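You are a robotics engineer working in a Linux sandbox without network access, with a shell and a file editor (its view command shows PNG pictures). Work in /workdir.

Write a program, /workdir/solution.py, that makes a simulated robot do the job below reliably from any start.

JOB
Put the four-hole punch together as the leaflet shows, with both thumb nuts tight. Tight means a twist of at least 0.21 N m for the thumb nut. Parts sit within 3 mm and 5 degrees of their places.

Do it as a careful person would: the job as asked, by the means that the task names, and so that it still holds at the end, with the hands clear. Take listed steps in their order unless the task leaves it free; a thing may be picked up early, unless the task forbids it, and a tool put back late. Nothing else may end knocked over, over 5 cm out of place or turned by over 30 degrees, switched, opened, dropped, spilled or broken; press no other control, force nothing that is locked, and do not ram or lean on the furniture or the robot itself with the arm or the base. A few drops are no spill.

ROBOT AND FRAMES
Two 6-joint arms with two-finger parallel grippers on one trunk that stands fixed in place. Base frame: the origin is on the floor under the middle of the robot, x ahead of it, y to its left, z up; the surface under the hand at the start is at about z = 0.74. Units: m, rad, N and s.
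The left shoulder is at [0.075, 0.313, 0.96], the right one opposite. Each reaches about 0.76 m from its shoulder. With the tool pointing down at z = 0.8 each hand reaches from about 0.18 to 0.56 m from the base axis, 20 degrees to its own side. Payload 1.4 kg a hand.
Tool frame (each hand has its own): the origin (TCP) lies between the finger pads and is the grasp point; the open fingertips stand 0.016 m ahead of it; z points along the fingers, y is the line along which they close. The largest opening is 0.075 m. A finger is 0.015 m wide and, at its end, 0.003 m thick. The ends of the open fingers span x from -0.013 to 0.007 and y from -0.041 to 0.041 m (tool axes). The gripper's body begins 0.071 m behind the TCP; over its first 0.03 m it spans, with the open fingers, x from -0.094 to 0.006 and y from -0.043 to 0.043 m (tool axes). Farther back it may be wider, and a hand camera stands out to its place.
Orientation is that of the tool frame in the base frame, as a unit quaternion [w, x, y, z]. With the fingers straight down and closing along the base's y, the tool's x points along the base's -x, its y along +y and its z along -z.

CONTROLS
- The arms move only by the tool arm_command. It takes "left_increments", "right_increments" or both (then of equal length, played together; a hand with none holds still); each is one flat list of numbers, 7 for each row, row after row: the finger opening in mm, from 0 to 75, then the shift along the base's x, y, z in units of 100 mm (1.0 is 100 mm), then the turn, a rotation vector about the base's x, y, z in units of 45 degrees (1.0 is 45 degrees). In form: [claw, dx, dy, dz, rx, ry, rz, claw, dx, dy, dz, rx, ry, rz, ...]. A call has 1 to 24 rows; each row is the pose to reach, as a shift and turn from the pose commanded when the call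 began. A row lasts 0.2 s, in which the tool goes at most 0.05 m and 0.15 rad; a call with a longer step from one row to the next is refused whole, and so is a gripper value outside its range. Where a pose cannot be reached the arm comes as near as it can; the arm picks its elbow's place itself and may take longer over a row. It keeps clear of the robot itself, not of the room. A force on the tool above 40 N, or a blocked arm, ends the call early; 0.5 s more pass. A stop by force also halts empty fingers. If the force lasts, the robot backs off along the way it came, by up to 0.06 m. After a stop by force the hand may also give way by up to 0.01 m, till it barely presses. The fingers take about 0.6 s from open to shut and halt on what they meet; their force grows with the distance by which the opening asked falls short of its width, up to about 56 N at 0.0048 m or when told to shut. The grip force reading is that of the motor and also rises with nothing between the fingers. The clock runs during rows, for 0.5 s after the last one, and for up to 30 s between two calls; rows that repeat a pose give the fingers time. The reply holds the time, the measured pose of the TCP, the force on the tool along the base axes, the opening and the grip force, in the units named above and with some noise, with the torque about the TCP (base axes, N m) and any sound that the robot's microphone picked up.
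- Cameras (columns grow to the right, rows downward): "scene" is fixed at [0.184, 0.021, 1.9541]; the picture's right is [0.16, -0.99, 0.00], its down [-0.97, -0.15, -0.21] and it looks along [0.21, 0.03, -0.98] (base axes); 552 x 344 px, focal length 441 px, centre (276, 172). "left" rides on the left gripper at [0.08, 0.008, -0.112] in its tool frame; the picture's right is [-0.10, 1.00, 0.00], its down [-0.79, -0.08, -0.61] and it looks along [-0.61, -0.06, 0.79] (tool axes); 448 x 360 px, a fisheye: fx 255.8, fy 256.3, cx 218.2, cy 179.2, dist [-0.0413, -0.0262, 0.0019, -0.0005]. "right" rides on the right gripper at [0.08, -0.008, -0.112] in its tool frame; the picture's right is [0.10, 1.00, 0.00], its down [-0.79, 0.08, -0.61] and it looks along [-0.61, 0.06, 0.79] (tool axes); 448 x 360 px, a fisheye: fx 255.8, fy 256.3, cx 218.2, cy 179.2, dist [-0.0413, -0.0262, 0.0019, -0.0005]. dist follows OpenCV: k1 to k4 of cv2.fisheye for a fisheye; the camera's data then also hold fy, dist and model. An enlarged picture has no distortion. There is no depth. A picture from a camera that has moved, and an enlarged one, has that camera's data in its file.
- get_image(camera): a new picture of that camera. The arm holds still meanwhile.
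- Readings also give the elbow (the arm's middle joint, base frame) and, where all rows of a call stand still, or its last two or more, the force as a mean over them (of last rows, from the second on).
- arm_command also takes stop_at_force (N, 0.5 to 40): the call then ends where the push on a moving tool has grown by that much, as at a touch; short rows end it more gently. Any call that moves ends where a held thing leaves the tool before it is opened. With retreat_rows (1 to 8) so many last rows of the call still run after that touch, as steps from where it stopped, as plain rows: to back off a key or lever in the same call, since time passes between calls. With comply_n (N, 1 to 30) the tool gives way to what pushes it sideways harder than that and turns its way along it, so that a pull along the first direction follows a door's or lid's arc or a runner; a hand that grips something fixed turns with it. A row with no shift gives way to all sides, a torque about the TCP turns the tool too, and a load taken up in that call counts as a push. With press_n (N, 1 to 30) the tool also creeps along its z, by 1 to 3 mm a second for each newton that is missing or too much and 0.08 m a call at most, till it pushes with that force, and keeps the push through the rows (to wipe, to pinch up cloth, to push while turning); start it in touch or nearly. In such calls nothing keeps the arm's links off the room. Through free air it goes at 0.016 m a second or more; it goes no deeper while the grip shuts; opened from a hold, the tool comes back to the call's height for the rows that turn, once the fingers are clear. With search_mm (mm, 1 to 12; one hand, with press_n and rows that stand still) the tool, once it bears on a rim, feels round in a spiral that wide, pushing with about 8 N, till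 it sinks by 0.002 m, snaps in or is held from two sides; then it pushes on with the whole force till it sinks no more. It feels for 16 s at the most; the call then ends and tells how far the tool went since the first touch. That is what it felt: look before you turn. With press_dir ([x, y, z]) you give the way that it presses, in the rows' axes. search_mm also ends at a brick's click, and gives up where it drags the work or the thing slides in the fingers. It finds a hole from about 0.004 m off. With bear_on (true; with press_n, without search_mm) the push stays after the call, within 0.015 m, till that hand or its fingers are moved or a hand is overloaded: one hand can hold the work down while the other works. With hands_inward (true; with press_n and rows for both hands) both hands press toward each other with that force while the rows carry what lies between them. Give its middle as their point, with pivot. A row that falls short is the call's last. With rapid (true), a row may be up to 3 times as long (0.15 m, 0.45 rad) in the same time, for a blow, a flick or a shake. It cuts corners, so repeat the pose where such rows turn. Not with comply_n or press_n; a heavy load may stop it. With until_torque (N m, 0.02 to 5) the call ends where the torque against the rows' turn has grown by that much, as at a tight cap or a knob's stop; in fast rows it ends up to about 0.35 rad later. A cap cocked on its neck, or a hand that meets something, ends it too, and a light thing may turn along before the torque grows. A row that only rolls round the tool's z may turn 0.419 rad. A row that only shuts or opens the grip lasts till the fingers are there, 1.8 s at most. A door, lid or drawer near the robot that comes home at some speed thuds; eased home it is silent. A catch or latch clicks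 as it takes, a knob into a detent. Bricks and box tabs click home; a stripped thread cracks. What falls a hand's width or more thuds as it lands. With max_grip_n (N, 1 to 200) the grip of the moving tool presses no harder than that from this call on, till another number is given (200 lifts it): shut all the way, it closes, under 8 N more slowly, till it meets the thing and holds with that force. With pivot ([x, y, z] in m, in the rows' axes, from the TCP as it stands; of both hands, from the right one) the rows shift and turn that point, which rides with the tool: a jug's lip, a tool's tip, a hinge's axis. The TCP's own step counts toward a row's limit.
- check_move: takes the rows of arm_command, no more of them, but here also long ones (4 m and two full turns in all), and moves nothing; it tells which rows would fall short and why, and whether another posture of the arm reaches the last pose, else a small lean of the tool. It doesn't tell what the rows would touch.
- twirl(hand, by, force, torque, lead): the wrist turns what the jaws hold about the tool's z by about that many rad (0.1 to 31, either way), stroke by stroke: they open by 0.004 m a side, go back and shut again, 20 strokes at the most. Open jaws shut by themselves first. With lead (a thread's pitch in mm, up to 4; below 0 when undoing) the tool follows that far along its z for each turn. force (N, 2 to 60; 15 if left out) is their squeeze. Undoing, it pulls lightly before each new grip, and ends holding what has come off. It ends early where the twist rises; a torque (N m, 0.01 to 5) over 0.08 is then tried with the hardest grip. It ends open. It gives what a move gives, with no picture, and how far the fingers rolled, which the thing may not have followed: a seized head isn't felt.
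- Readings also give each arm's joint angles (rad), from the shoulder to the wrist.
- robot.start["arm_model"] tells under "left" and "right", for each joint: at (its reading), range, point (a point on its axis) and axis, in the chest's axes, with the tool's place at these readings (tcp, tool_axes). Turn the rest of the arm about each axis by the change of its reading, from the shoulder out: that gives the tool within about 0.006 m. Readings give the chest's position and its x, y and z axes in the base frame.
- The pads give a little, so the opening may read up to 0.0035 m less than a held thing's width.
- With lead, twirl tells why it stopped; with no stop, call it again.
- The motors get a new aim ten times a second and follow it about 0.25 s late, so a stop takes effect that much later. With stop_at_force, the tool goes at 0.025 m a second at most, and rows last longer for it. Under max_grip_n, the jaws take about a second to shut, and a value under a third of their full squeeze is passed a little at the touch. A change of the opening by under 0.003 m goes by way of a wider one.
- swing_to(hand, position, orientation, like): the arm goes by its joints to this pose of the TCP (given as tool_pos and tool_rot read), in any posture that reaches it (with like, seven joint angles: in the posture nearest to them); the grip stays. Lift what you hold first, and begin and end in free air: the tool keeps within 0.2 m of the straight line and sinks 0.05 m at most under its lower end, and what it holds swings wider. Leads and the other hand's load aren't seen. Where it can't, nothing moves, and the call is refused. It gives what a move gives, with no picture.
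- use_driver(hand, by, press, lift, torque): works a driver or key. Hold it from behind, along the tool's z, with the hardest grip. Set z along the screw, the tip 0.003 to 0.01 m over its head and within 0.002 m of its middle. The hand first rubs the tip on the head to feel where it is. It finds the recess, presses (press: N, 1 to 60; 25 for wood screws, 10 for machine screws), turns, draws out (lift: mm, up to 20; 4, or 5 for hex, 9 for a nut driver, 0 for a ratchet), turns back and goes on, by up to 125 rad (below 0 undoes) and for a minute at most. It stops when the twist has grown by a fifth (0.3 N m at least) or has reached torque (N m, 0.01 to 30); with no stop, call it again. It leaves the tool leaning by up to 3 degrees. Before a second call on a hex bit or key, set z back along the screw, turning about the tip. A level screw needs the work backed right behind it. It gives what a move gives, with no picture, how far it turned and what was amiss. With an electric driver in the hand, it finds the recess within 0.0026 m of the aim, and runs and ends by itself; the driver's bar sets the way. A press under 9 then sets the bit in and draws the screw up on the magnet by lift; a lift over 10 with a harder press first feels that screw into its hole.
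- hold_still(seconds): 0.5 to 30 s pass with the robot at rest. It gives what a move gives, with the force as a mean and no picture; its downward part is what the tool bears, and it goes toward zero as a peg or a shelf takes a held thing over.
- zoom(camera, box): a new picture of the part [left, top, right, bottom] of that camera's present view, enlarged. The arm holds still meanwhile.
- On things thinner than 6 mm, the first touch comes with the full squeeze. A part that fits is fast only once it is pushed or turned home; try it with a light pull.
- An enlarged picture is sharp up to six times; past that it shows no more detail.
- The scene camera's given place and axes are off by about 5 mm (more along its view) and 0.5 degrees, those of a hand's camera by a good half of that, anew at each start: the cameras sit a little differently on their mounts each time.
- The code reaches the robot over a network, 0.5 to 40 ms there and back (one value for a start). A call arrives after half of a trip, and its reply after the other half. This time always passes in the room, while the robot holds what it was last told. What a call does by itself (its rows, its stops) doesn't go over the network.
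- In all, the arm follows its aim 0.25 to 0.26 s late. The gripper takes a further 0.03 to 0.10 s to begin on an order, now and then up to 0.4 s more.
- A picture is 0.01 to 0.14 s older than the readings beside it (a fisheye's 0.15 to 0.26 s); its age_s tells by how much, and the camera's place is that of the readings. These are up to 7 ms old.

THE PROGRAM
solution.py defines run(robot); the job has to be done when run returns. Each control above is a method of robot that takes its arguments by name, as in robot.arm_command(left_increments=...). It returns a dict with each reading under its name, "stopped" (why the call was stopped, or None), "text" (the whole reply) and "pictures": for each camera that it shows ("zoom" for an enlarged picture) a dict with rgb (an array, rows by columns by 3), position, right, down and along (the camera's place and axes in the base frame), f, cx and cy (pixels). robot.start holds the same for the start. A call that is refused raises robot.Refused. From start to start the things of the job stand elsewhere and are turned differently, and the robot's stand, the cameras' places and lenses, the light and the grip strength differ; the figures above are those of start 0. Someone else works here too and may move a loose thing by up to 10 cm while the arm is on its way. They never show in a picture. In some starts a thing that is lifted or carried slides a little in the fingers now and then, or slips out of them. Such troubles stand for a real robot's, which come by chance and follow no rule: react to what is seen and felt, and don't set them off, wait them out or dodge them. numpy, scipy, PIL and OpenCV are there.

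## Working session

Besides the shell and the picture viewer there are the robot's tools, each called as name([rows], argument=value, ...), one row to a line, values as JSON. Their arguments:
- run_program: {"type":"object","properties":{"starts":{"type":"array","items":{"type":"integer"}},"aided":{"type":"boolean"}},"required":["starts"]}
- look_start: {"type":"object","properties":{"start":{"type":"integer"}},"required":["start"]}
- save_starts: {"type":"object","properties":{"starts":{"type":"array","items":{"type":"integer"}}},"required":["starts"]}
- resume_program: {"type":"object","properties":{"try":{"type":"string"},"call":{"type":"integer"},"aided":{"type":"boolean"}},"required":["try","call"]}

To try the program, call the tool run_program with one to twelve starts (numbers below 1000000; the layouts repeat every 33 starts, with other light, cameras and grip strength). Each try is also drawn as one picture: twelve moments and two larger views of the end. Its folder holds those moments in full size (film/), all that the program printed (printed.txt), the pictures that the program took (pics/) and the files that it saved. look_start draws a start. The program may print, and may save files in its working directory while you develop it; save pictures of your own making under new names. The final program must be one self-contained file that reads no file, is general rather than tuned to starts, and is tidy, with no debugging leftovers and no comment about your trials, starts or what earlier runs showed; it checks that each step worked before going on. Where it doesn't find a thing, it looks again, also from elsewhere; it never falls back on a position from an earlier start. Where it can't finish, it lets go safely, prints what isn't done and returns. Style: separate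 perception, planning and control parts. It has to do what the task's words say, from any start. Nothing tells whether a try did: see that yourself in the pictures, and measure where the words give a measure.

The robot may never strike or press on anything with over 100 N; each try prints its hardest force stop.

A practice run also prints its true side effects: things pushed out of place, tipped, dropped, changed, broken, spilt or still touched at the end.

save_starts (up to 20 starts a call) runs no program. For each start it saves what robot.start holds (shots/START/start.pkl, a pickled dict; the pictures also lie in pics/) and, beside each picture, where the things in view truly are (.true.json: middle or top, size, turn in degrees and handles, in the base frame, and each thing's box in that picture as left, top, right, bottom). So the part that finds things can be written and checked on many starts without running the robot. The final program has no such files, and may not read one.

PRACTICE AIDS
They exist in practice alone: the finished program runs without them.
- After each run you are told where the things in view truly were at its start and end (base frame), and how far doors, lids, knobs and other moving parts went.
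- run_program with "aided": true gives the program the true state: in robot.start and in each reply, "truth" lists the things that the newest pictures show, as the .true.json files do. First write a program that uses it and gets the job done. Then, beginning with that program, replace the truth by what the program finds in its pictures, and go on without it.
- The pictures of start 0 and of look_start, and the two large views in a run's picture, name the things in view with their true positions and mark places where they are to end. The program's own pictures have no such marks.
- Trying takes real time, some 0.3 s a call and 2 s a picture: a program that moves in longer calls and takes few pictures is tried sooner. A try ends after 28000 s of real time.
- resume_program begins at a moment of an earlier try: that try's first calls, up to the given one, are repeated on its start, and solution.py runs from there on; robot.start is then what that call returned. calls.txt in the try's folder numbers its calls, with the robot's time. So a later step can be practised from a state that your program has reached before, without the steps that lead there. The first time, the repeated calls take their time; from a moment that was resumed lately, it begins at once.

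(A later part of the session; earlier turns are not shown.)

```bash
cd /workdir; cat src/a_geometry.py src/b_shapes.py
```

```text
"""Assemble the four-hole punch as its leaflet shows.

The program has five parts: geometry (poses, the arms' kinematics and the shapes
of all things), perception, planning, control, and the job itself.  Poses are
4 x 4 matrices in the base frame; lengths are in metres.
"""
import copy
import itertools
from dataclasses import dataclass, replace
from functools import cache, cached_property

import cv2
import numpy as np
from scipy import ndimage
from scipy.spatial.transform import Rotation

# =============================================================================
# Geometry
# =============================================================================

MM = 1e-3
TABLE = 0.74
UP = np.array([0.0, 0.0, 1.0])
FINGERS_DOWN = np.diag([-1.0, 1.0, -1.0])


def turn(vector):
    """Rotation matrices of rotation vectors."""
    vector = np.asarray(vector, float)
    matrices = Rotation.from_rotvec(vector.reshape(-1, 3)).as_matrix()
    return matrices.reshape(vector.shape[:-1] + (3, 3))


def turn_vector(matrix):
    """Rotation vectors of rotation matrices."""
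    vectors = Rotation.from_matrix(matrix[..., :3, :3].reshape(-1, 3, 3)).as_rotvec()
    return vectors.reshape(matrix.shape[:-2] + (3,))


def about(axis, angle):
    """Rotation matrices about the x (0), y (1) or z (2) axis."""
    angle = np.asarray(angle, float)
    i, j = (axis + 1) % 3, (axis + 2) % 3
    matrix = np.zeros(angle.shape + (3, 3))
    matrix[..., axis, axis] = 1
    matrix[..., i, i] = matrix[..., j, j] = np.cos(angle)
    matrix[..., j, i] = np.sin(angle)
    matrix[..., i, j] = -np.sin(angle)
    return matrix


def pose(rotation=np.eye(3), position=(0, 0, 0)):
    rotation, position = np.asarray(rotation), np.asarray(position)
    matrix = np.zeros(np.broadcast_shapes(rotation.shape[:-2], position.shape[:-1]) + (4, 4))
    matrix[..., :3, :3], matrix[..., :3, 3], matrix[..., 3, 3] = rotation, position, 1
    return matrix


def shift(vector):
    return pose(position=vector)


def rotate(rotation, vector):
    return (rotation[..., :3, :3] @ np.asarray(vector, float)[..., None])[..., 0]


def inverse(matrix):
    back = np.swapaxes(matrix[..., :3, :3], -1, -2)
    return pose(back, -rotate(back, matrix[..., :3, 3]))


def carry(matrix, points):
    """Points given in the frame of a pose, in the frame that the pose is given in."""
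    return np.asarray(points) @ matrix[:3, :3].T + matrix[:3, 3]


def twisted(matrix, twist):
    """The pose turned about its own origin by twist[:3] and shifted by twist[3:]."""
    return pose(turn(twist[..., :3]) @ matrix[..., :3, :3], matrix[..., :3, 3] + twist[..., 3:])


def twist_between(start, end):
    rotation = end[..., :3, :3] @ np.swapaxes(start[..., :3, :3], -1, -2)
    return np.concatenate([turn_vector(rotation), end[..., :3, 3] - start[..., :3, 3]], -1)


def raised(matrix, height):
    return shift(np.multiply.outer(height, UP)) @ matrix


def on_table(x, y, yaw):
    return pose(about(2, yaw), np.stack(np.broadcast_arrays(x, y, TABLE), -1))


def yaw_of(matrix):
    return np.arctan2(matrix[..., 1, 0], matrix[..., 0, 0])


def tool_rotation(yaw, pitch):
    """Fingers down and closing level; with a pitch their tips point toward the yaw."""
    return about(2, yaw) @ about(1, -np.asarray(pitch, float)) @ FINGERS_DOWN


def unit(vector):
    return vector / (np.linalg.norm(vector, axis=-1, keepdims=True) + 1e-12)


def rotation_onto(start, end):
    """The least rotation that takes one unit vector to another."""
    axis = np.cross(start, end)
    sine = np.linalg.norm(axis, axis=-1, keepdims=True)
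    axis = np.where(sine > 1e-9, unit(axis), [1.0, 0.0, 0.0])
    return turn(axis * np.arctan2(sine, np.sum(start * end, -1, keepdims=True)))


def angle_between(a, b):
    return np.arccos(np.clip(np.sum(unit(a) * unit(b), -1), -1, 1))


def wrap(angle):
    return (angle + np.pi) % (2 * np.pi) - np.pi


def grid(*axes):
    """All combinations of the values, one in each row."""
    return np.stack(np.meshgrid(*axes, indexing="ij"), -1).reshape(-1, len(axes))


class Kinematics:
    """Closed-form kinematics of one arm.

    A posture is (azimuth, shoulder, elbow, wrist pitch, wrist swing, roll), the
    same for both arms, with the elbow at zero when it is straight.
    """

    JOINTS = [0, 1, 3, 4, 5, 6]
    # An arm that is straighter than this shakes.
    LEAST_ELBOW = 0.32

    def __init__(self, model, chest):
        at, limits, points, axes = (np.array(model[key], float)[self.JOINTS]
                                    for key in ("at", "range", "point", "axis"))
        tool_axes = np.array(model["tool_axes"], float).T
        outward = unit(np.cross(axes[1], UP))
        links = np.diff(points, axis=0) @ np.array([outward, UP]).T
        self.shoulder = np.r_[points[0, :2], points[1, 2]] + chest
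        self.offset = links[0, 0]
        self.upper, self.fore = np.linalg.norm(links[1:3], axis=1)
        self.bend = at[1] + at[2] - np.arctan2(*links[2])
        pitch = at[1:4].sum()
        self.drop = links[3] @ [np.sin(pitch), np.cos(pitch)]
        wrist = points[3] + self.drop * (np.sin(pitch) * outward + np.cos(pitch) * UP)
        self.tool = tool_axes.T @ (np.array(model["tcp"]) - wrist)
        self.signs = np.sign([axes[0, 2], 1, 1, 1, axes[4] @ outward, -axes[5] @ tool_axes[:, 2]])
        self.zeros = np.array([0, 0, self.bend, 0, np.pi / 2, 0])
        self.low, self.high = np.sort((limits.T - self.zeros) * self.signs, axis=0)

    def readings(self, posture):
        """The seven joint angles as the robot counts them."""
        return np.insert(posture * self.signs + self.zeros, 2, 0.0)

    def allowed(self, posture):
        """The nearest posture that keeps the joints off their ends and the elbow bent."""
        short = np.maximum(self.LEAST_ELBOW - posture[..., 2:3], 0)
        return (posture + short * [0, -0.49, 1, -0.51, 0, 0]).clip(self.low + 0.005, self.high - 0.005)

    def forward(self, posture):
        azimuth, lean, elbow, wrist, swing, roll = np.moveaxis(posture, -1, 0)
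        pitch = lean + elbow + self.bend + wrist
        links = ((self.upper, lean), (self.fore, lean + elbow), (self.drop, pitch))
        out = self.offset + sum(length * np.sin(angle) for length, angle in links)
        up = sum(length * np.cos(angle) for length, angle in links)
        rotation = (about(2, azimuth) @ about(1, pitch - np.pi) @ about(0, swing)
                    @ about(2, roll) @ FINGERS_DOWN)
        centre = self.shoulder + np.stack([out * np.cos(azimuth), out * np.sin(azimuth), up], -1)
        return pose(rotation, centre + rotation @ self.tool)

    def jacobian(self, posture):
        """The tool's turn and shift for each radian of each joint, one joint in each row."""
        posture = posture[..., None, :]
        return twist_between(self.forward(posture), self.forward(posture + 1e-5 * np.eye(6))) / 1e-5

    def backward(self, tool):
        """The posture for a tool pose; beyond reach its elbow is straight."""
        x, y, z = np.moveaxis(tool[..., :3, 3] - tool[..., :3, :3] @ self.tool - self.shoulder, -1, 0)
        azimuth = np.arctan2(y, x)
        hand = about(2, -azimuth) @ tool[..., :3, :3] @ FINGERS_DOWN
        pitch = np.pi + np.arctan2(hand[..., 0, 2], hand[..., 2, 2])
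        swing = np.arcsin(np.clip(-hand[..., 1, 2], -1, 1))
        roll = np.arctan2(hand[..., 1, 0], hand[..., 1, 1])
        out = np.hypot(x, y) - self.offset - self.drop * np.sin(pitch)
        up = z - self.drop * np.cos(pitch)
        cosine = (out ** 2 + up ** 2 - self.upper ** 2 - self.fore ** 2) / (2 * self.upper * self.fore)
        elbow = np.arccos(np.clip(cosine, -1, 1))
        lean = np.arctan2(out, up) - np.arctan2(self.fore * np.sin(elbow),
                                                self.upper + self.fore * np.cos(elbow))
        return np.stack([azimuth, lean, elbow, pitch - lean - elbow - self.bend, swing, roll], -1)
from a_geometry import *  #DBG


class Shape:
    """A solid made of boxes and upright cylinders, with the rims of its holes and other lines.

    Boxes are (x0, x1, y0, y1, z0, z1), cylinders (x, y, z0, z1, radius), rims (x, y, z, radius),
    lines pairs of points and bevels (lower, upper) for each cylinder, all in millimetres.
    """

    def __init__(self, boxes=(), cylinders=(), rims=(), lines=(), bevels=0):
        self.boxes = np.reshape(boxes, (-1, 3, 2)) * MM
        self.cylinders = np.reshape(cylinders, (-1, 5)) * MM
        self.bevels = np.broadcast_to(bevels, (len(self.cylinders), 2)) * MM
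        self.rims = np.reshape(rims, (-1, 4)) * MM
        self.lines = np.reshape(lines, (-1, 2, 3)) * MM

    @classmethod
    def joined(cls, shapes, offsets):
        """One solid made of several, each shifted by its offset."""
        parts = [(shape.boxes + offset[:, None], shape.cylinders + np.r_[offset, offset[2], 0],
                  shape.rims + np.r_[offset, 0], shape.lines + offset, shape.bevels)
                 for shape, offset in zip(shapes, np.array(offsets, float))]
        return cls(*(np.concatenate(part) / MM for part in zip(*parts)))

    @staticmethod
    def _line(start, end):
        count = int(3 * np.sqrt(np.linalg.norm(end - start) / MM)) + 1
        points = start + np.outer((np.arange(count) + 0.5) / count, np.subtract(end, start))
        return points, np.tile(np.subtract(end, start) / count, (count, 1))

    @staticmethod
    def _circle(x, y, z, radius):
        count = int(np.clip(radius / MM * 5, 20, 48))
        angle = np.arange(count) * 2 * np.pi / count
        spoke = radius * np.c_[np.cos(angle), np.sin(angle), 0 * angle]
        return [x, y, z] + spoke, np.cross(UP, spoke) * 2 * np.pi / count

    @cached_property
    def _fixed_edges(self):
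        edges = [self._circle(*rim) for rim in self.rims] + [self._line(*line) for line in self.lines]
        for (x, y, bottom, top, radius), (lower, upper) in zip(self.cylinders, self.bevels):
            circles = {(bottom, radius - lower), (bottom + lower, radius), (top - upper, radius), (top, radius - upper)}
            edges += [self._circle(x, y, *circle) for circle in circles]
        for box in self.boxes:
            for a, b in itertools.combinations(grid(*box), 2):
                if np.count_nonzero(a != b) == 1:
                    edges.append(self._line(a, b))
        return edges

    def edges(self, eye):
        """Points on the edges seen from the eye, and the step along the edge at each."""
        edges = list(self._fixed_edges)
        for (x, y, bottom, top, radius), (lower, upper) in zip(self.cylinders, self.bevels):
            bearing = np.arctan2(eye[1] - y, eye[0] - x)
            spread = np.arccos(min(1, radius / np.hypot(eye[0] - x, eye[1] - y)))
            for angle in (bearing - spread, bearing + spread):
                side = np.array([x + radius * np.cos(angle), y + radius * np.sin(angle), 0])
                edges.append(self._line(side + (bottom + lower) * UP, side + (top - upper) * UP))
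        points, steps = (np.vstack(part) for part in zip(*edges))
        seen = ~self.hides(points, eye)
        return points[seen], steps[seen]

    def hides(self, points, eye, margin=-0.15 * MM):
        """Which points lie behind the solid, grown by the margin, as seen from the eye."""
        ray = eye - points
        ray = np.where(np.abs(ray) < 1e-9, 1e-9, ray)
        hidden = np.zeros(len(points), bool)
        for box in self.boxes:
            a, b = (box[:, 0] - margin - points) / ray, (box[:, 1] + margin - points) / ray
            enter, leave = np.minimum(a, b).max(1), np.maximum(a, b).min(1)
            hidden |= (leave > np.maximum(enter, 0)) & (enter < 1)
        square = ray[:, 0] ** 2 + ray[:, 1] ** 2
        for x, y, bottom, top, radius in self.cylinders:
            dx, dy = points[:, 0] - x, points[:, 1] - y
            middle = -(dx * ray[:, 0] + dy * ray[:, 1]) / square
            reach = middle ** 2 - (dx ** 2 + dy ** 2 - (radius + margin) ** 2) / square
            half = np.sqrt(np.maximum(reach, 0))
            a, b = (bottom - margin - points[:, 2]) / ray[:, 2], (top + margin - points[:, 2]) / ray[:, 2]
            enter = np.maximum(middle - half, np.minimum(a, b))
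            leave = np.minimum(middle + half, np.maximum(a, b))
            hidden |= (reach > 0) & (leave > np.maximum(enter, 0)) & (enter < 1)
        return hidden

    @cached_property
    def pieces(self):
        """The corner points of each convex piece; tall boxes come in slices."""
        pieces = []
        for x, y, (bottom, top) in self.boxes:
            levels = np.linspace(bottom, top, 2 + int((top - bottom) / (25 * MM)))
            pieces += [grid(x, y, pair) for pair in zip(levels, levels[1:])]
        return pieces + [np.vstack([self._circle(x, y, z, radius)[0] for z in (bottom, top)])
                         for x, y, bottom, top, radius in self.cylinders]

    @cached_property
    def corners(self):
        return np.vstack(self.pieces)

    @cached_property
    def skin(self):
        """Points all over the surface, a good centimetre apart."""
        points = []
        for box in self.boxes:
            block = grid(*[np.linspace(low, high, 2 + int((high - low) / (13 * MM))) for low, high in box])
            points.append(block[np.isclose(block[..., None], box).any((1, 2))])
        for x, y, bottom, top, radius in self.cylinders:
            points += [self._circle(x, y, z, radius)[0][::3]
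                       for z in np.linspace(bottom, top, 2 + int((top - bottom) / (13 * MM)))]
        return np.vstack(points)

    @cached_property
    def bounds(self):
        return grid(*zip(self.corners.min(0), self.corners.max(0)))

    @cached_property
    def middle(self):
        return self.bounds.mean(0)

    @cached_property
    def height(self):
        return self.corners[:, 2].max()


# What a pixel can show.
HIDDEN, BARE, BLUE, YELLOW, RED, WOOD, STEEL, BLACK = range(8)


@dataclass(frozen=True, eq=False)
class Kind:
    """A sort of thing: its shape, the materials it may show, and how it is held.

    The fingers close on the width, with their tips at the grip height above its lower face.
    """

    name: str
    shape: Shape
    materials: tuple
    count: int = 1
    width: float = 0.0
    grip: float = 0.0
    reversible: bool = False
    weight: float = 0.0

    @property
    def small(self):
        return not len(self.shape.boxes)


# The frame of a bar lies under the middle of its row of holes, with x along the row.
HOLES = (-120, -40, 40, 120)
STUDS = (-158, 158)
BASE = Kind("base", Shape([(-180, 180, -58, 32, 0, 18)], [(x, 0, 18, 66, 3.95) for x in STUDS],
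                          [(x, 0, 18, 5.3) for x in HOLES]), (BLUE,), 1, 90 * MM)
BED = Kind("paper bed", Shape([(-172, 172, -36, 22, 0, 10), (-140, 140, 14.3, 22, 10, 18.5)], (),
                              [(x, 0, 10, 9.85) for x in HOLES] + [(x, 0, 10, 4.8) for x in STUDS]),
           (YELLOW, WOOD), 1, 58 * MM, 2.5 * MM, weight=2.0)
GUIDE = Kind("guide bar", Shape([(-172, 172, -13, 13, 0, 16)], (),
                                [(x, 0, 16, 9) for x in HOLES] + [(x, 0, 13, 3.3) for x in HOLES]
                                + [(x, 0, 16, 4.8) for x in STUDS]),
             (STEEL, BLACK, BLUE), 1, 26 * MM, 3 * MM, True, weight=3.0)
HANDLE = Kind("handle bar", Shape([(-138, 138, -15.5, 15.5, 0, 20)]), (RED, WOOD), 1, 31 * MM, 3 * MM, True,
              weight=1.5)

# The frame of a small part lies in the middle of its lower face, with z along its axis.
DIE = Kind("die", Shape((), [(0, 0, 0, 7, 5), (0, 0, 7, 17, 9.1)], [(0, 0, 0, 3.15), (0, 0, 17, 3.15)],
                        bevels=[(0.8, 0), (0.6, 0.6)]), (STEEL, BLACK), 4, 18 * MM, 10 * MM)
COLLAR = Kind("collar", Shape((), [(0, 0, 0, 12, 11)], [(0, 0, 0, 5.1), (0, 0, 12, 5.1)], bevels=0.4),
              (BLACK, STEEL), 2, 22 * MM, 3 * MM, True)
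NUT = Kind("thumb nut", Shape((), [(0, 0, 0, 4, 8), (0, 0, 4, 13, 14)], [(0, 0, 0, 4.2), (0, 0, 13, 4.2)],
                              bevels=[(0, 0), (0, 0.6)]), (YELLOW, WOOD, BLACK), 2, 28 * MM, 4 * MM)
SPRING = Kind("spring", Shape((), [(0, 0, 0, 26, 7.4)], bevels=0.4), (YELLOW, WOOD, BLACK), 4, 15 * MM, 11 * MM, True)
PIN = Kind("pin", Shape((), [(0, 0, 0, 37, 3), (0, 0, 37, 49, 7.9)], bevels=[(0.9, 0), (0, 1.3)]),
           (BLACK, STEEL), 4, 16 * MM, 39 * MM)
BARS = (BASE, BED, GUIDE, HANDLE)
SMALL_PARTS = (DIE, COLLAR, NUT, SPRING, PIN)

# What else stands on the table.
SLOTS = (-50, 0, 50, 100)
PLATE = (-125, 125, -45, 45, 0, 5)
DIE_RACK = Kind("die rack", Shape([PLATE, (-75, 125, -41, -6.5, 5, 13)], [(x, 25, 5, 22, 3.5) for x in SLOTS],
                                  [(x, -24, 13, 5.3) for x in SLOTS]), (WOOD,))
PIN_RACK = Kind("pin rack", Shape([PLATE, (-75, 125, -17, 17, 5, 27)], (), [(x, 0, 27, 3.4) for x in SLOTS]),
                (WOOD,))
LEAFLET = Kind("leaflet", Shape([(0, 3, -210, 210, 0, 297)], lines=(
    [((0, -200, z), (0, 200, z)) for z in (94, 186)] + [((0, y, 94), (0, y, 280)) for y in (-100.5, 0, 100.5)]
    + [((0, -194, z), (0, -60, z)) for z in (28, 62)] + [((0, y, 28), (0, y, 62)) for y in (-194, -60)])),
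    (BLUE, YELLOW, RED, WOOD, STEEL, BLACK))
LEAFLET_LEAN = pose(about(1, 0.51))
TRUNK = Kind("robot", Shape([(-200, 167, -437, 437, 56, 122)], [(60, y, 122, 280, 55) for y in (-300, 300)]),
             (BLUE, STEEL, BLACK))


@dataclass(eq=False)
class Thing:
    """Something at a place; once it is seated it belongs to the punch."""

    kind: Kind
    place: np.ndarray
    seated: bool = False

    @property
    def shape(self):
        return self.kind.shape

    @property
    def middle(self):
        return carry(self.place, self.shape.middle)

    @property
    def bulk(self):
        """The middle of a bar, or of the thick piece of a small part."""
        return carry(self.place, self.shape.cylinders[-1, 2:4].mean() * UP) if self.kind.small else self.middle

    @property
    def bounds(self):
        return carry(self.place, self.shape.bounds)

    @property
    def corners(self):
        return carry(self.place, self.shape.corners)

    @property
    def pieces(self):
        return [carry(self.place, piece) for piece in self.shape.pieces]

    @property
    def tilt(self):
        return angle_between(self.place[:3, 2], UP)

    def hides(self, points, eye, margin=0.8 * MM):
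        back = inverse(self.place)
        return self.shape.hides(carry(back, points), carry(back, eye), margin)

    def contains(self, points, margin):
        return self.hides(points, points + 1e-6, margin)

    def fills(self, point):
        """Whether a point lies inside one of the thing's boxes."""
        local, boxes = carry(inverse(self.place), point), self.shape.boxes
        return ((boxes[..., 0] < local) & (local < boxes[..., 1])).all(1).any()

    def floors_under(self, point, sunk):
        """The heights of the flat tops that lie under or over a point, and of floors sunk into the holes there."""
        local, boxes, rims = carry(inverse(self.place), point), self.shape.boxes, self.shape.rims
        inside = ((boxes[:, :2, 0] < local[:2]) & (local[:2] < boxes[:, :2, 1])).all(1)
        tops = list(boxes[inside, 2, 1])
        if tops and sunk and (np.linalg.norm(rims[:, :2] - local[:2], axis=1) < 9 * MM).any():
            tops.append(max(tops) - sunk)
        return [carry(self.place, [*local[:2], top])[2] for top in tops]


def as_one(things):
    """Things that are all turned alike, as one thing in the frame of the first."""
    first = things[0]
    offsets = [carry(inverse(first.place), thing.place[:3, 3]) for thing in things]
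    return Thing(replace(first.kind, shape=Shape.joined([thing.shape for thing in things], offsets)), first.place)


class Gripper:
    """The hand's shape in the tool frame."""

    # Sections of a finger from its tip back: z, x of the far edge, x of the near edge, thickness.
    SECTIONS = np.array([(16, -7, 6, 2.8), (0, -19, 6.5, 5.5), (-10, -28, 7, 7.5), (-25, -45, 7, 14),
                         (-40, -70, 7, 21), (-50, -96, 7, 25), (-62, -96, 7, 26)]) * MM
    BODY = Shape([(-96, 7, -46, 46, -84, -60), (-92, -60, -16, 16, -115, -85), (-15, 85, -5, 5, -128, -117)],
                 [(-44, 0, -190, -85, 31)])
    CAMERA = Shape([(-14, 14, -14, 14, -24, 0)])

    @classmethod
    def finger_pieces(cls, opening):
        pieces = []
        for side in (-1, 1):
            rings = [grid([far, near], side * (opening / 2 + np.array([0, thickness])), [z])
                     for z, far, near, thickness in cls.SECTIONS]
            pieces += [np.vstack(pair) for pair in zip(rings, rings[1:])]
        return pieces

    @classmethod
    def finger_skin(cls, opening):
        points = []
        for z in np.array([16, 13, 10, 6, 2, -3, -9, -16, -24, -32, -41, -50]) * MM:
            far, near, thickness = (np.interp(-z, -cls.SECTIONS[:, 0], cls.SECTIONS[:, i]) for i in (1, 2, 3))
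            across = np.linspace(far, near, 4 + int((near - far) / (16 * MM)))
            points.append(grid(across, np.outer([-1, 1], [opening / 2, opening / 2 + thickness]).ravel(), [z]))
        return np.vstack(points)

    @classmethod
    def body_skin(cls, mount):
        return np.vstack([cls.BODY.skin, carry(mount, cls.CAMERA.skin)])

    @staticmethod
    def finger_outline(opening):
        """The edges of both fingers that stand out in the hand's camera."""
        corners = np.array([(-45, 0, -35), (-6.5, 0, 16), (5.5, 0, 16), (5.5, 2.5, 16), (6, 7, -10), (6.5, 15, -29)])
        chains = [(corners + [0, opening / MM / 2, 0]) * [1, side, 1] for side in (-1, 1)]
        return Shape(lines=[line for chain in chains for line in zip(chain, chain[1:])])
```

```bash
cd /workdir; cat src/c_vision.py src/d_calib.py
```

```text
from b_shapes import *  #DBG


# =============================================================================
# Perception: pictures, colours and edges
# =============================================================================

def paint_hull(image, pixels, value):
    cv2.fillConvexPoly(image, cv2.convexHull(np.round(pixels * 8).astype(np.int32)), value, shift=3)


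class View:
    """An enlarged picture with its camera's pose, the table's colour in it and a mask of the hand."""

    DIRECTIONS = 8

    def __init__(self, picture, camera, table=None, hand=()):
        self.rgb = np.asarray(picture["rgb"])
        self.focal = float(picture["f"])
        self.centre = np.array([picture["cx"], picture["cy"]]) - 0.5
        self.camera = camera
        self.table = table
        self.masked = self.silhouette(hand, 2 + 0.006 * self.focal)
        self._edge_maps = {}

    def crop(self, points, margin):
        """The part of the view within a margin, in metres, around some points."""
        pixels, size = self.project(points), np.array(self.rgb.shape[1::-1])
        spare = margin / self.pixel_size(np.mean(points, 0)) + 8
        low = np.clip(pixels.min(0) - spare, 0, size - 32).astype(int)
        high = np.clip(pixels.max(0) + spare, low + 32, size).astype(int)
        window = np.s_[low[1]:high[1], low[0]:high[0]]
        cx, cy = self.centre - low + 0.5
        part = View(dict(rgb=self.rgb[window], f=self.focal, cx=cx, cy=cy), self.camera, self.table)
        part.masked = self.masked[window]
        if self.table is not None:
            part.materials = self.materials[window]
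        return part

    def nudged(self, pixels):
        """The view with all that it projects moved by so many pixels."""
        view = copy.copy(self)
        view.centre = self.centre + pixels
        return view

    def moved(self, motion):
        view = copy.copy(self)
        view.camera = motion @ self.camera
        return view

    @property
    def eye(self):
        return self.camera[:3, 3]

    def local(self, points):
        return (np.asarray(points) - self.eye) @ self.camera[:3, :3]

    def project(self, points):
        local = self.local(points)
        return self.centre + self.focal * local[..., :2] / np.maximum(local[..., 2:], 5 * MM)

    def rays(self, pixels):
        slopes = (np.asarray(pixels, float) - self.centre) / self.focal
        return unit(np.concatenate([slopes, np.ones_like(slopes[..., :1])], -1) @ self.camera[:3, :3].T)

    def ground(self, pixels, height):
        """Where the pixels' rays meet the level plane at that height."""
        rays = self.rays(pixels)
        return self.eye + rays * ((height - self.eye[2]) / np.minimum(rays[..., 2:], -1e-3))

    def pixel_size(self, point):
        return max(self.local(point)[2], 0.02) / self.focal

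    def takes_in(self, thing):
        """Whether some of a thing may lie in the picture."""
        pixels = self.project(thing.bounds)
        return (pixels.min(0) < self.rgb.shape[1::-1]).all() and (pixels.max(0) > 0).all()

    def silhouette(self, pieces, margin=0):
        """A mask of convex pieces, grown by the margin in pixels."""
        mask = np.zeros(self.rgb.shape[:2], np.uint8)
        for corners in pieces:
            if self.local(corners)[:, 2].max() > 5 * MM:
                paint_hull(mask, self.project(corners), 1)
        size = 2 * int(round(margin)) + 1
        return cv2.dilate(mask, np.ones((size, size), np.uint8)) > 0

    def shows(self, pixels):
        """Which pixels lie inside the picture and not on the hand."""
        height, width = self.rgb.shape[:2]
        inside = (pixels > 2).all(-1) & (pixels < [width - 3, height - 3]).all(-1)
        return inside & ~self.at(self.masked, pixels)

    def at(self, image, pixels):
        """The values of a picture-sized array at the nearest pixels."""
        columns = np.clip(pixels[..., 0] + 0.5, 0, image.shape[1] - 1).astype(int)
        rows = np.clip(pixels[..., 1] + 0.5, 0, image.shape[0] - 1).astype(int)
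        return image[rows, columns]

    @cached_property
    def materials(self):
        """The material at each pixel, judged by its colour against the table's."""
        tone = np.log((cv2.GaussianBlur(self.rgb, (0, 0), 0.8).astype(np.float32) + 6) / np.float32(self.table + 6))
        tone = cv2.transform(tone, np.float32([[1, 0, -1], [1, -1, 0], [1 / 3, 1 / 3, 1 / 3]]))
        samples = tone[::6, ::6].reshape(-1, 3)
        bare = (np.abs(samples) < [0.15, 0.1, 0.6]).all(1)
        if bare.mean() > 0.2:
            tone -= np.median(samples[bare], 0)
        warm, red, light = cv2.split(tone)
        materials = np.full(warm.shape, BARE, np.uint8)
        materials[(warm < -0.1) | (light > 0.45)] = STEEL
        materials[(light < -0.8) & (warm < 0.12)] = BLACK
        materials[(warm < -0.38) & (red < -0.15) & (light < -0.25)] = BLUE
        materials[(warm > 0.25) & (red > 0.11)] = WOOD
        materials[(warm > 0.22) & (red < 0.33 * warm)] = YELLOW
        materials[(red > 0.45) & (red > 0.7 * warm)] = RED
        materials[self.masked] = HIDDEN
        return materials

    def unexplained(self, things):
        """The materials, with those that known things account for hidden."""
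        materials = self.materials.copy()
        for thing in things:
            if thing.kind.materials == (WOOD,) or not self.takes_in(thing):
                continue
            margin = min(2.5 * MM / self.pixel_size(thing.middle), 10) + 1
            covered = self.silhouette(thing.pieces, margin)
            own = np.isin(np.arange(8), thing.kind.materials + (BARE,))
            materials[covered] = np.where(own, HIDDEN, np.arange(8))[materials[covered]]
        return materials

    @cached_property
    def smooth(self):
        return cv2.GaussianBlur(np.sqrt(self.rgb.astype(np.float32) / 255), (0, 0), 0.8)

    @cached_property
    def _gradient(self):
        """The strength of the edge at each pixel, and twice its direction as a unit vector."""
        gx = cv2.Sobel(self.smooth, cv2.CV_32F, 1, 0, scale=1 / 8)
        gy = cv2.Sobel(self.smooth, cv2.CV_32F, 0, 1, scale=1 / 8)
        add = np.ones((1, 3), np.float32)
        cosine, sine = cv2.transform(gx * gx - gy * gy, add), cv2.transform(2 * gx * gy, add)
        square = cv2.magnitude(cosine, sine) + 1e-12
        return np.sqrt(square), cosine / square, sine / square

    @cached_property
    def faint(self):
        """The strength of an edge that just stands out from the grain."""
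        return max(0.008, 2.5 * float(np.median(self._gradient[0][::4, ::4])))

    def edge_maps(self, scale):
        """For each direction, a map (shrunk by the scale) of how near such an edge lies."""
        if scale not in self._edge_maps:
            strength, cosine, sine = self._gradient
            clear = strength ** 2 / (strength ** 2 + (2 * self.faint) ** 2)
            maps = []
            for angle in np.arange(self.DIRECTIONS) * 2 * np.pi / self.DIRECTIONS:
                agree = np.maximum(cosine * float(np.cos(angle)) + sine * float(np.sin(angle)), 0)
                pooled = cv2.dilate(clear * agree ** 3, np.ones((scale, scale), np.uint8),
                                    anchor=(0, 0))[::scale, ::scale]
                maps.append(cv2.GaussianBlur(pooled, (3, 3), 0.7))
            self._edge_maps[scale] = np.array(maps)
        return self._edge_maps[scale]

    def nearest_edges(self, pixels, normals, reach):
        """The offset along each normal to the most likely edge, and that edge's strength."""
        steps = np.arange(-np.ceil(reach) - 2, np.ceil(reach) + 3)
        lines = (pixels[:, None] + normals[:, None] * steps[:, None]).astype(np.float32)
        profile = cv2.remap(self.smooth, lines[..., 0], lines[..., 1], cv2.INTER_LINEAR,
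                            borderMode=cv2.BORDER_REPLICATE)
        slope = np.sqrt(np.square(profile[:, 2:] - profile[:, :-2]).sum(2)) / 2
        before, here, after = slope[:, :-2], slope[:, 1:-1], slope[:, 2:]
        merit = np.sqrt(here) * np.exp(-0.5 * (steps[2:-2] / reach) ** 2) * (here >= before) * (here >= after)
        index = np.arange(len(pixels)), merit.argmax(1)
        before, here, after = before[index], here[index], after[index]
        offsets = steps[2:-2][index[1]] + 0.5 * (before - after) / np.minimum(before - 2 * here + after, -1e-9)
        _, cosine, sine = self._gradient
        found = pixels + normals * offsets[:, None]
        agree = (self.at(cosine, found) * (normals[:, 0] ** 2 - normals[:, 1] ** 2)
                 + self.at(sine, found) * 2 * normals[:, 0] * normals[:, 1])
        return offsets, here * (merit[index] > 0) * (agree > 0.5)


@dataclass
class Trace:
    """The points of a shape's edges that one view can show."""

    view: View
    points: np.ndarray
    pixels: np.ndarray
    normals: np.ndarray
    lengths: np.ndarray

    @classmethod
    def of(cls, view, shape, place, others=()):
        points, steps = shape.edges(carry(inverse(place), view.eye))
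        points, steps = carry(place, points), steps @ place[:3, :3].T
        keep = view.shows(view.project(points)) & (view.local(points)[:, 2] > 0.02)
        points, steps = points[keep], steps[keep]
        for other in others:
            if len(points) and view.takes_in(other):
                keep = ~other.hides(points, view.eye)
                points, steps = points[keep], steps[keep]
        along = view.project(points + steps / 2) - view.project(points - steps / 2)
        return cls(view, points, view.project(points), unit(along)[:, ::-1] * [-1, 1],
                   np.linalg.norm(along, axis=1))

    def thinned(self, most):
        step = 1 + len(self.points) // most
        return Trace(self.view, self.points[::step], self.pixels[::step], self.normals[::step],
                     self.lengths[::step] * step)

    def support(self, pixels, tolerance):
        """The length of edge that the picture bears out, for each of many places of the points."""
        scale = int(np.clip(np.ceil(tolerance / self.view.pixel_size(self.points.mean(0))), 2, 12))
        maps = self.view.edge_maps(scale)
        angles = np.arctan2(self.normals[:, 1], self.normals[:, 0])
        bins = np.round(angles / np.pi * len(maps)).astype(int) % len(maps)
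        cells = np.clip((pixels + 0.5) / scale, 0, np.array(maps.shape[:0:-1]) - 1).astype(int)
        return maps[bins, cells[..., 1], cells[..., 0]] @ self.lengths

    def gradient(self):
        """How far each point moves along its normal, in pixels, for a shift in space."""
        local = self.view.local(self.points)
        slope = (self.normals * local[:, :2]).sum(1) / local[:, 2]
        return (np.c_[self.normals, -slope] * self.view.focal / local[:, 2:]) @ self.view.camera[:3, :3].T


@dataclass
class Fit:
    """A pose found from edges, how well they fix it, and the share of them that was there."""

    place: np.ndarray
    information: np.ndarray
    share: float
    length: float


def edge_scores(views, shape, place, twists, step, others=()):
    """How well the pictures' edges agree with the shape at each of many nearby poses."""
    total, weight = np.zeros(len(twists)), 1e-9
    moves = twisted(place, twists) @ inverse(place)
    for view in views:
        trace = Trace.of(view, shape, place, others).thinned(250)
        if len(trace.points):
            points = trace.points @ moves[:, :3, :3].transpose(0, 2, 1) + moves[:, None, :3, 3]
            total += trace.support(view.project(points), step)
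            weight += trace.lengths.sum()
    return total / weight


def refine(views, shape, place, spread, reach, others=(), expected=None):
    """Fit a shape's pose to the edges that lie within reach of it.

    The spread holds the standard deviations, in turn and shift, of the pose around the expected one.
    """
    expected = place if expected is None else expected
    prior = np.diag(1 / np.asarray(spread, float) ** 2)
    fit = Fit(place, np.zeros((6, 6)), 0.0, 0.0)
    for part in (1, 0.6, 0.35, 0.2, 0):
        rows = []
        for view in views:
            trace = Trace.of(view, shape, fit.place, others)
            if len(trace.points):
                size = view.pixel_size(trace.points.mean(0))
                span = max(2.0, 0.3 * MM / size, part * reach / size)
                offsets, strengths = view.nearest_edges(trace.pixels, trace.normals, span)
                gradient = trace.gradient()
                trust = np.clip(strengths / view.faint - 0.7, 0, 2) / 2
                rows.append(np.c_[np.cross(trace.points - fit.place[:3, 3], gradient), gradient, offsets,
                                  trust, trace.lengths, np.full(len(trust), span), np.full(len(trust), size)])
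        if not rows:
            break
        rows = np.vstack(rows)
        jacobian, (offsets, trust, lengths, spans, sizes) = rows[:, :6], rows[:, 6:].T
        worth = trust * lengths / np.maximum(8, 3 * MM / sizes) / np.maximum(1, 0.15 * MM / sizes) ** 2
        pull = prior @ twist_between(fit.place, expected)
        twist = np.zeros(6)
        for softness in (1.0, 0.5, 0.3, 0.25, 0.25):
            errors = offsets - jacobian @ twist
            weights = worth / (1 + (errors / np.maximum(0.7, softness * spans)) ** 2)
            information = jacobian.T @ (jacobian * weights[:, None])
            twist = np.linalg.solve(information + prior, jacobian.T @ (weights * offsets) + pull)
        found = (trust > 0.15) & (np.abs(errors) < np.maximum(1.2, 0.35 * MM / sizes))
        fit = Fit(twisted(fit.place, twist), information, lengths @ found / lengths.sum(), lengths @ sizes)
    return fit


def locate(views, shape, place, spread, reach, others=(), swing=0.0, level=True):
    """Find a shape that lies within reach of a pose, turned about z by no more than the swing."""
    while reach > 2.5 * MM:
        step = reach / 5
        shifts = np.arange(-5, 6) * step
        count = int(np.ceil(swing * 0.12 / step))
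        twists = grid([0], [0], np.linspace(-swing, swing, 2 * count + 1), shifts, shifts, [0] if level else shifts)
        scores = edge_scores(views, shape, place, twists, step, others)
        scores *= 1 - 0.03 * np.sum(twists[:, 3:] ** 2, 1) / reach ** 2
        place = twisted(place, twists[scores.argmax()])
        reach, swing = 1.1 * step, swing / max(count, 1)
    return refine(views, shape, place, spread, max(reach, 2 * MM), others)


def table_colour(views):
    """The colour of the table: the commonest light one over its middle."""
    spots = grid(np.linspace(0.28, 0.66, 40), np.linspace(-0.55, 0.55, 100), [TABLE])
    colours = []
    for view in views:
        pixels = view.project(spots)
        colours.append(view.at(view.rgb, pixels[view.shows(pixels)]).astype(float))
    colours = np.vstack(colours)
    brightness = colours.sum(1)
    return np.median(colours[brightness >= np.percentile(brightness, 50)], 0)
from c_vision import *  #DBG


# =============================================================================
# Perception: where the hands truly are
# =============================================================================

class ArmModel:
    """Maps the tool pose that an arm reads to the true one, and back.

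    The errors are six joint offsets, the sag of the three pitch joints with reach,
    a shift of the whole arm, and a small twist of the tool.  The mount is the pose
    of the hand's camera in the tool frame, table the table's colour in its pictures, and
    failures the tool poses at which something went wrong.
    """

    USUAL = np.r_[[0] * 6, 0.024, 0.012, 0.012, [0] * 9]
    SPREAD = np.r_[0.008, 0.012, 0.012, 0.07, 0.035, 0.045, [0.012] * 3, [0.03] * 3, [0.006] * 3, [0.0015] * 3]

    def __init__(self, kinematics, mount):
        self.kinematics = kinematics
        self.mount = mount
        self.errors = self.USUAL.copy()
        self.table = None
        self.failures = []

    def miss_in_middle(self, errors):
        """How far off the position reads in the middle of the arm's range, where it is nearly true."""
        middle = pose(FINGERS_DOWN, [0.42, 0.6 * self.kinematics.shoulder[1], 0.85])
        return self.from_posture(self.kinematics.backward(middle), errors)[..., :3, 3] - middle[:3, 3]

    def _offsets(self, posture, errors):
        pitch = posture[..., 1:4].sum(-1) + self.kinematics.bend
        wrist = 0.15 * np.sin(pitch)
        elbow = wrist + self.kinematics.fore * np.sin(posture[..., 1] + posture[..., 2])
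        shoulder = elbow + self.kinematics.upper * np.sin(posture[..., 1])
        levers = np.stack([0 * wrist, shoulder - 0.45, elbow - 0.3, wrist - 0.04, 0 * wrist, 0 * wrist], -1)
        return errors[..., :6] + levers * errors[..., 5:11]

    @staticmethod
    def _tool_twist(errors):
        return pose(turn(errors[..., 12:15]), errors[..., 15:18])

    def from_posture(self, posture, errors=None):
        errors = self.errors if errors is None else errors
        tool = self.kinematics.forward(posture + self._offsets(posture, errors))
        return shift(errors[..., 9:12]) @ tool @ self._tool_twist(errors)

    def true(self, read):
        return self.from_posture(self.kinematics.backward(read))

    def posture(self, true):
        """The posture to command for a true tool pose."""
        bent = self.kinematics.backward(shift(-self.errors[9:12]) @ true @ inverse(self._tool_twist(self.errors)))
        return bent - self._offsets(bent - self.errors[:6], self.errors)


@dataclass
class Shot:
    """Enlarged pictures taken by a hand's camera in one posture."""

    model: ArmModel
    posture: np.ndarray
    opening: float
    pictures: list

    @property
    def tool(self):
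        return self.model.from_posture(self.posture)

    @cached_property
    def _views(self):
        hand = Gripper.finger_pieces(self.opening) + Gripper.BODY.pieces[:1]
        return [View(picture, self.model.mount, hand=hand) for picture in self.pictures]

    def views(self):
        """The pictures, placed by the arm's model as it now stands."""
        for view in self._views:
            view.camera, view.table = self.tool @ self.model.mount, self.model.table
        return self._views


def views_of(shots):
    return [view for shot in shots for view in shot.views()]


def fit_mount(shot):
    """Correct the camera's mount by where it sees the fingers; False if they were not seen."""
    views = [View(picture, shot.model.mount) for picture in shot.pictures]
    fit = locate(views, Gripper.finger_outline(shot.opening), pose(), [0.004] * 6, 11 * MM, level=False)
    log('mount', twist_between(pose(), fit.place) * 1e3, '%.2f' % fit.share)  #DBG
    if fit.share > 0.6:
        shot.model.mount = inverse(fit.place) @ shot.model.mount
    return fit.share > 0.6


@dataclass
class Sighting:
    """The pose of a bar in a hand's camera, with the weights of its six errors."""

    model: ArmModel
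    posture: np.ndarray
    thing: Thing
    seen: np.ndarray
    weights: np.ndarray

    @classmethod
    def of(cls, model, posture, thing, camera, fit):
        lever = np.cross(np.eye(3), fit.place[:3, 3] - camera[:3, 3])
        spread = np.block([[np.eye(3), np.zeros((3, 3))], [lever.T, np.eye(3)]]) * np.repeat([0.003, 0.0008], 3)
        information = np.linalg.solve(np.eye(6) + fit.information @ spread @ spread.T, fit.information)
        values, vectors = np.linalg.eigh((information + information.T) / 2)
        weights = (vectors * np.sqrt(np.maximum(values, 0))).T @ np.kron(np.eye(2), camera[:3, :3])
        return cls(model, posture, thing, inverse(camera) @ fit.place, weights)


def calibrate(models, sightings):
    """Adjust the arms' errors and the bars' places until they agree with all sightings.

    Returns how far off each sighting remains, in standard deviations.
    """
    things = list({id(s.thing): s.thing for s in sightings}.values())
    size = len(ArmModel.SPREAD)
    scale = np.r_[np.tile(ArmModel.SPREAD, len(models)), np.tile([0.2, 0.2, 1.0], len(things))]
    values = np.r_[np.concatenate([model.errors for model in models]),
                   np.concatenate([[*thing.place[:2, 3], yaw_of(thing.place)] for thing in things])]
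    centre = np.r_[np.tile(ArmModel.USUAL, len(models)), values[size * len(models):]]
    which = np.array([[thing is s.thing for thing in things].index(True) for s in sightings])
    postures, seen, weights = (np.array([getattr(s, key) for s in sightings])
                               for key in ("posture", "seen", "weights"))

    def misfits(batch):
        cameras = np.zeros((len(batch), len(sightings), 4, 4))
        priors = [(batch - centre) / scale]
        for index, model in enumerate(models):
            errors = batch[:, index * size:(index + 1) * size]
            own = np.array([s.model is model for s in sightings])
            if own.any():
                cameras[:, own] = model.from_posture(postures[own], errors[:, None]) @ model.mount
            priors.append(model.miss_in_middle(errors) / (7 * MM))
        places = batch[:, size * len(models):].reshape(len(batch), -1, 3)[:, which]
        twists = twist_between(seen, inverse(cameras) @ on_table(*np.moveaxis(places, -1, 0)))
        return (weights @ twists[..., None])[..., 0], np.hstack(priors)

    nudges = 1e-5 * np.vstack([np.zeros(len(scale)), np.diag(scale)])
    for tolerance in (100, 10, 4, 3):
        errors, priors = misfits(values + nudges)
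        off = np.linalg.norm(errors[0], axis=1)
        rows = np.hstack([(errors / np.hypot(1, off / tolerance)[:, None]).reshape(len(nudges), -1), priors])
        jacobian = (rows[1:] - rows[0]).T / 1e-5
        values = values - scale * np.linalg.solve(jacobian.T @ jacobian, jacobian.T @ rows[0])
    for index, model in enumerate(models):
        model.errors = values[index * size:(index + 1) * size]
    for thing, place in zip(things, values[size * len(models):].reshape(-1, 3)):
        thing.place = on_table(*place)
    return off
```

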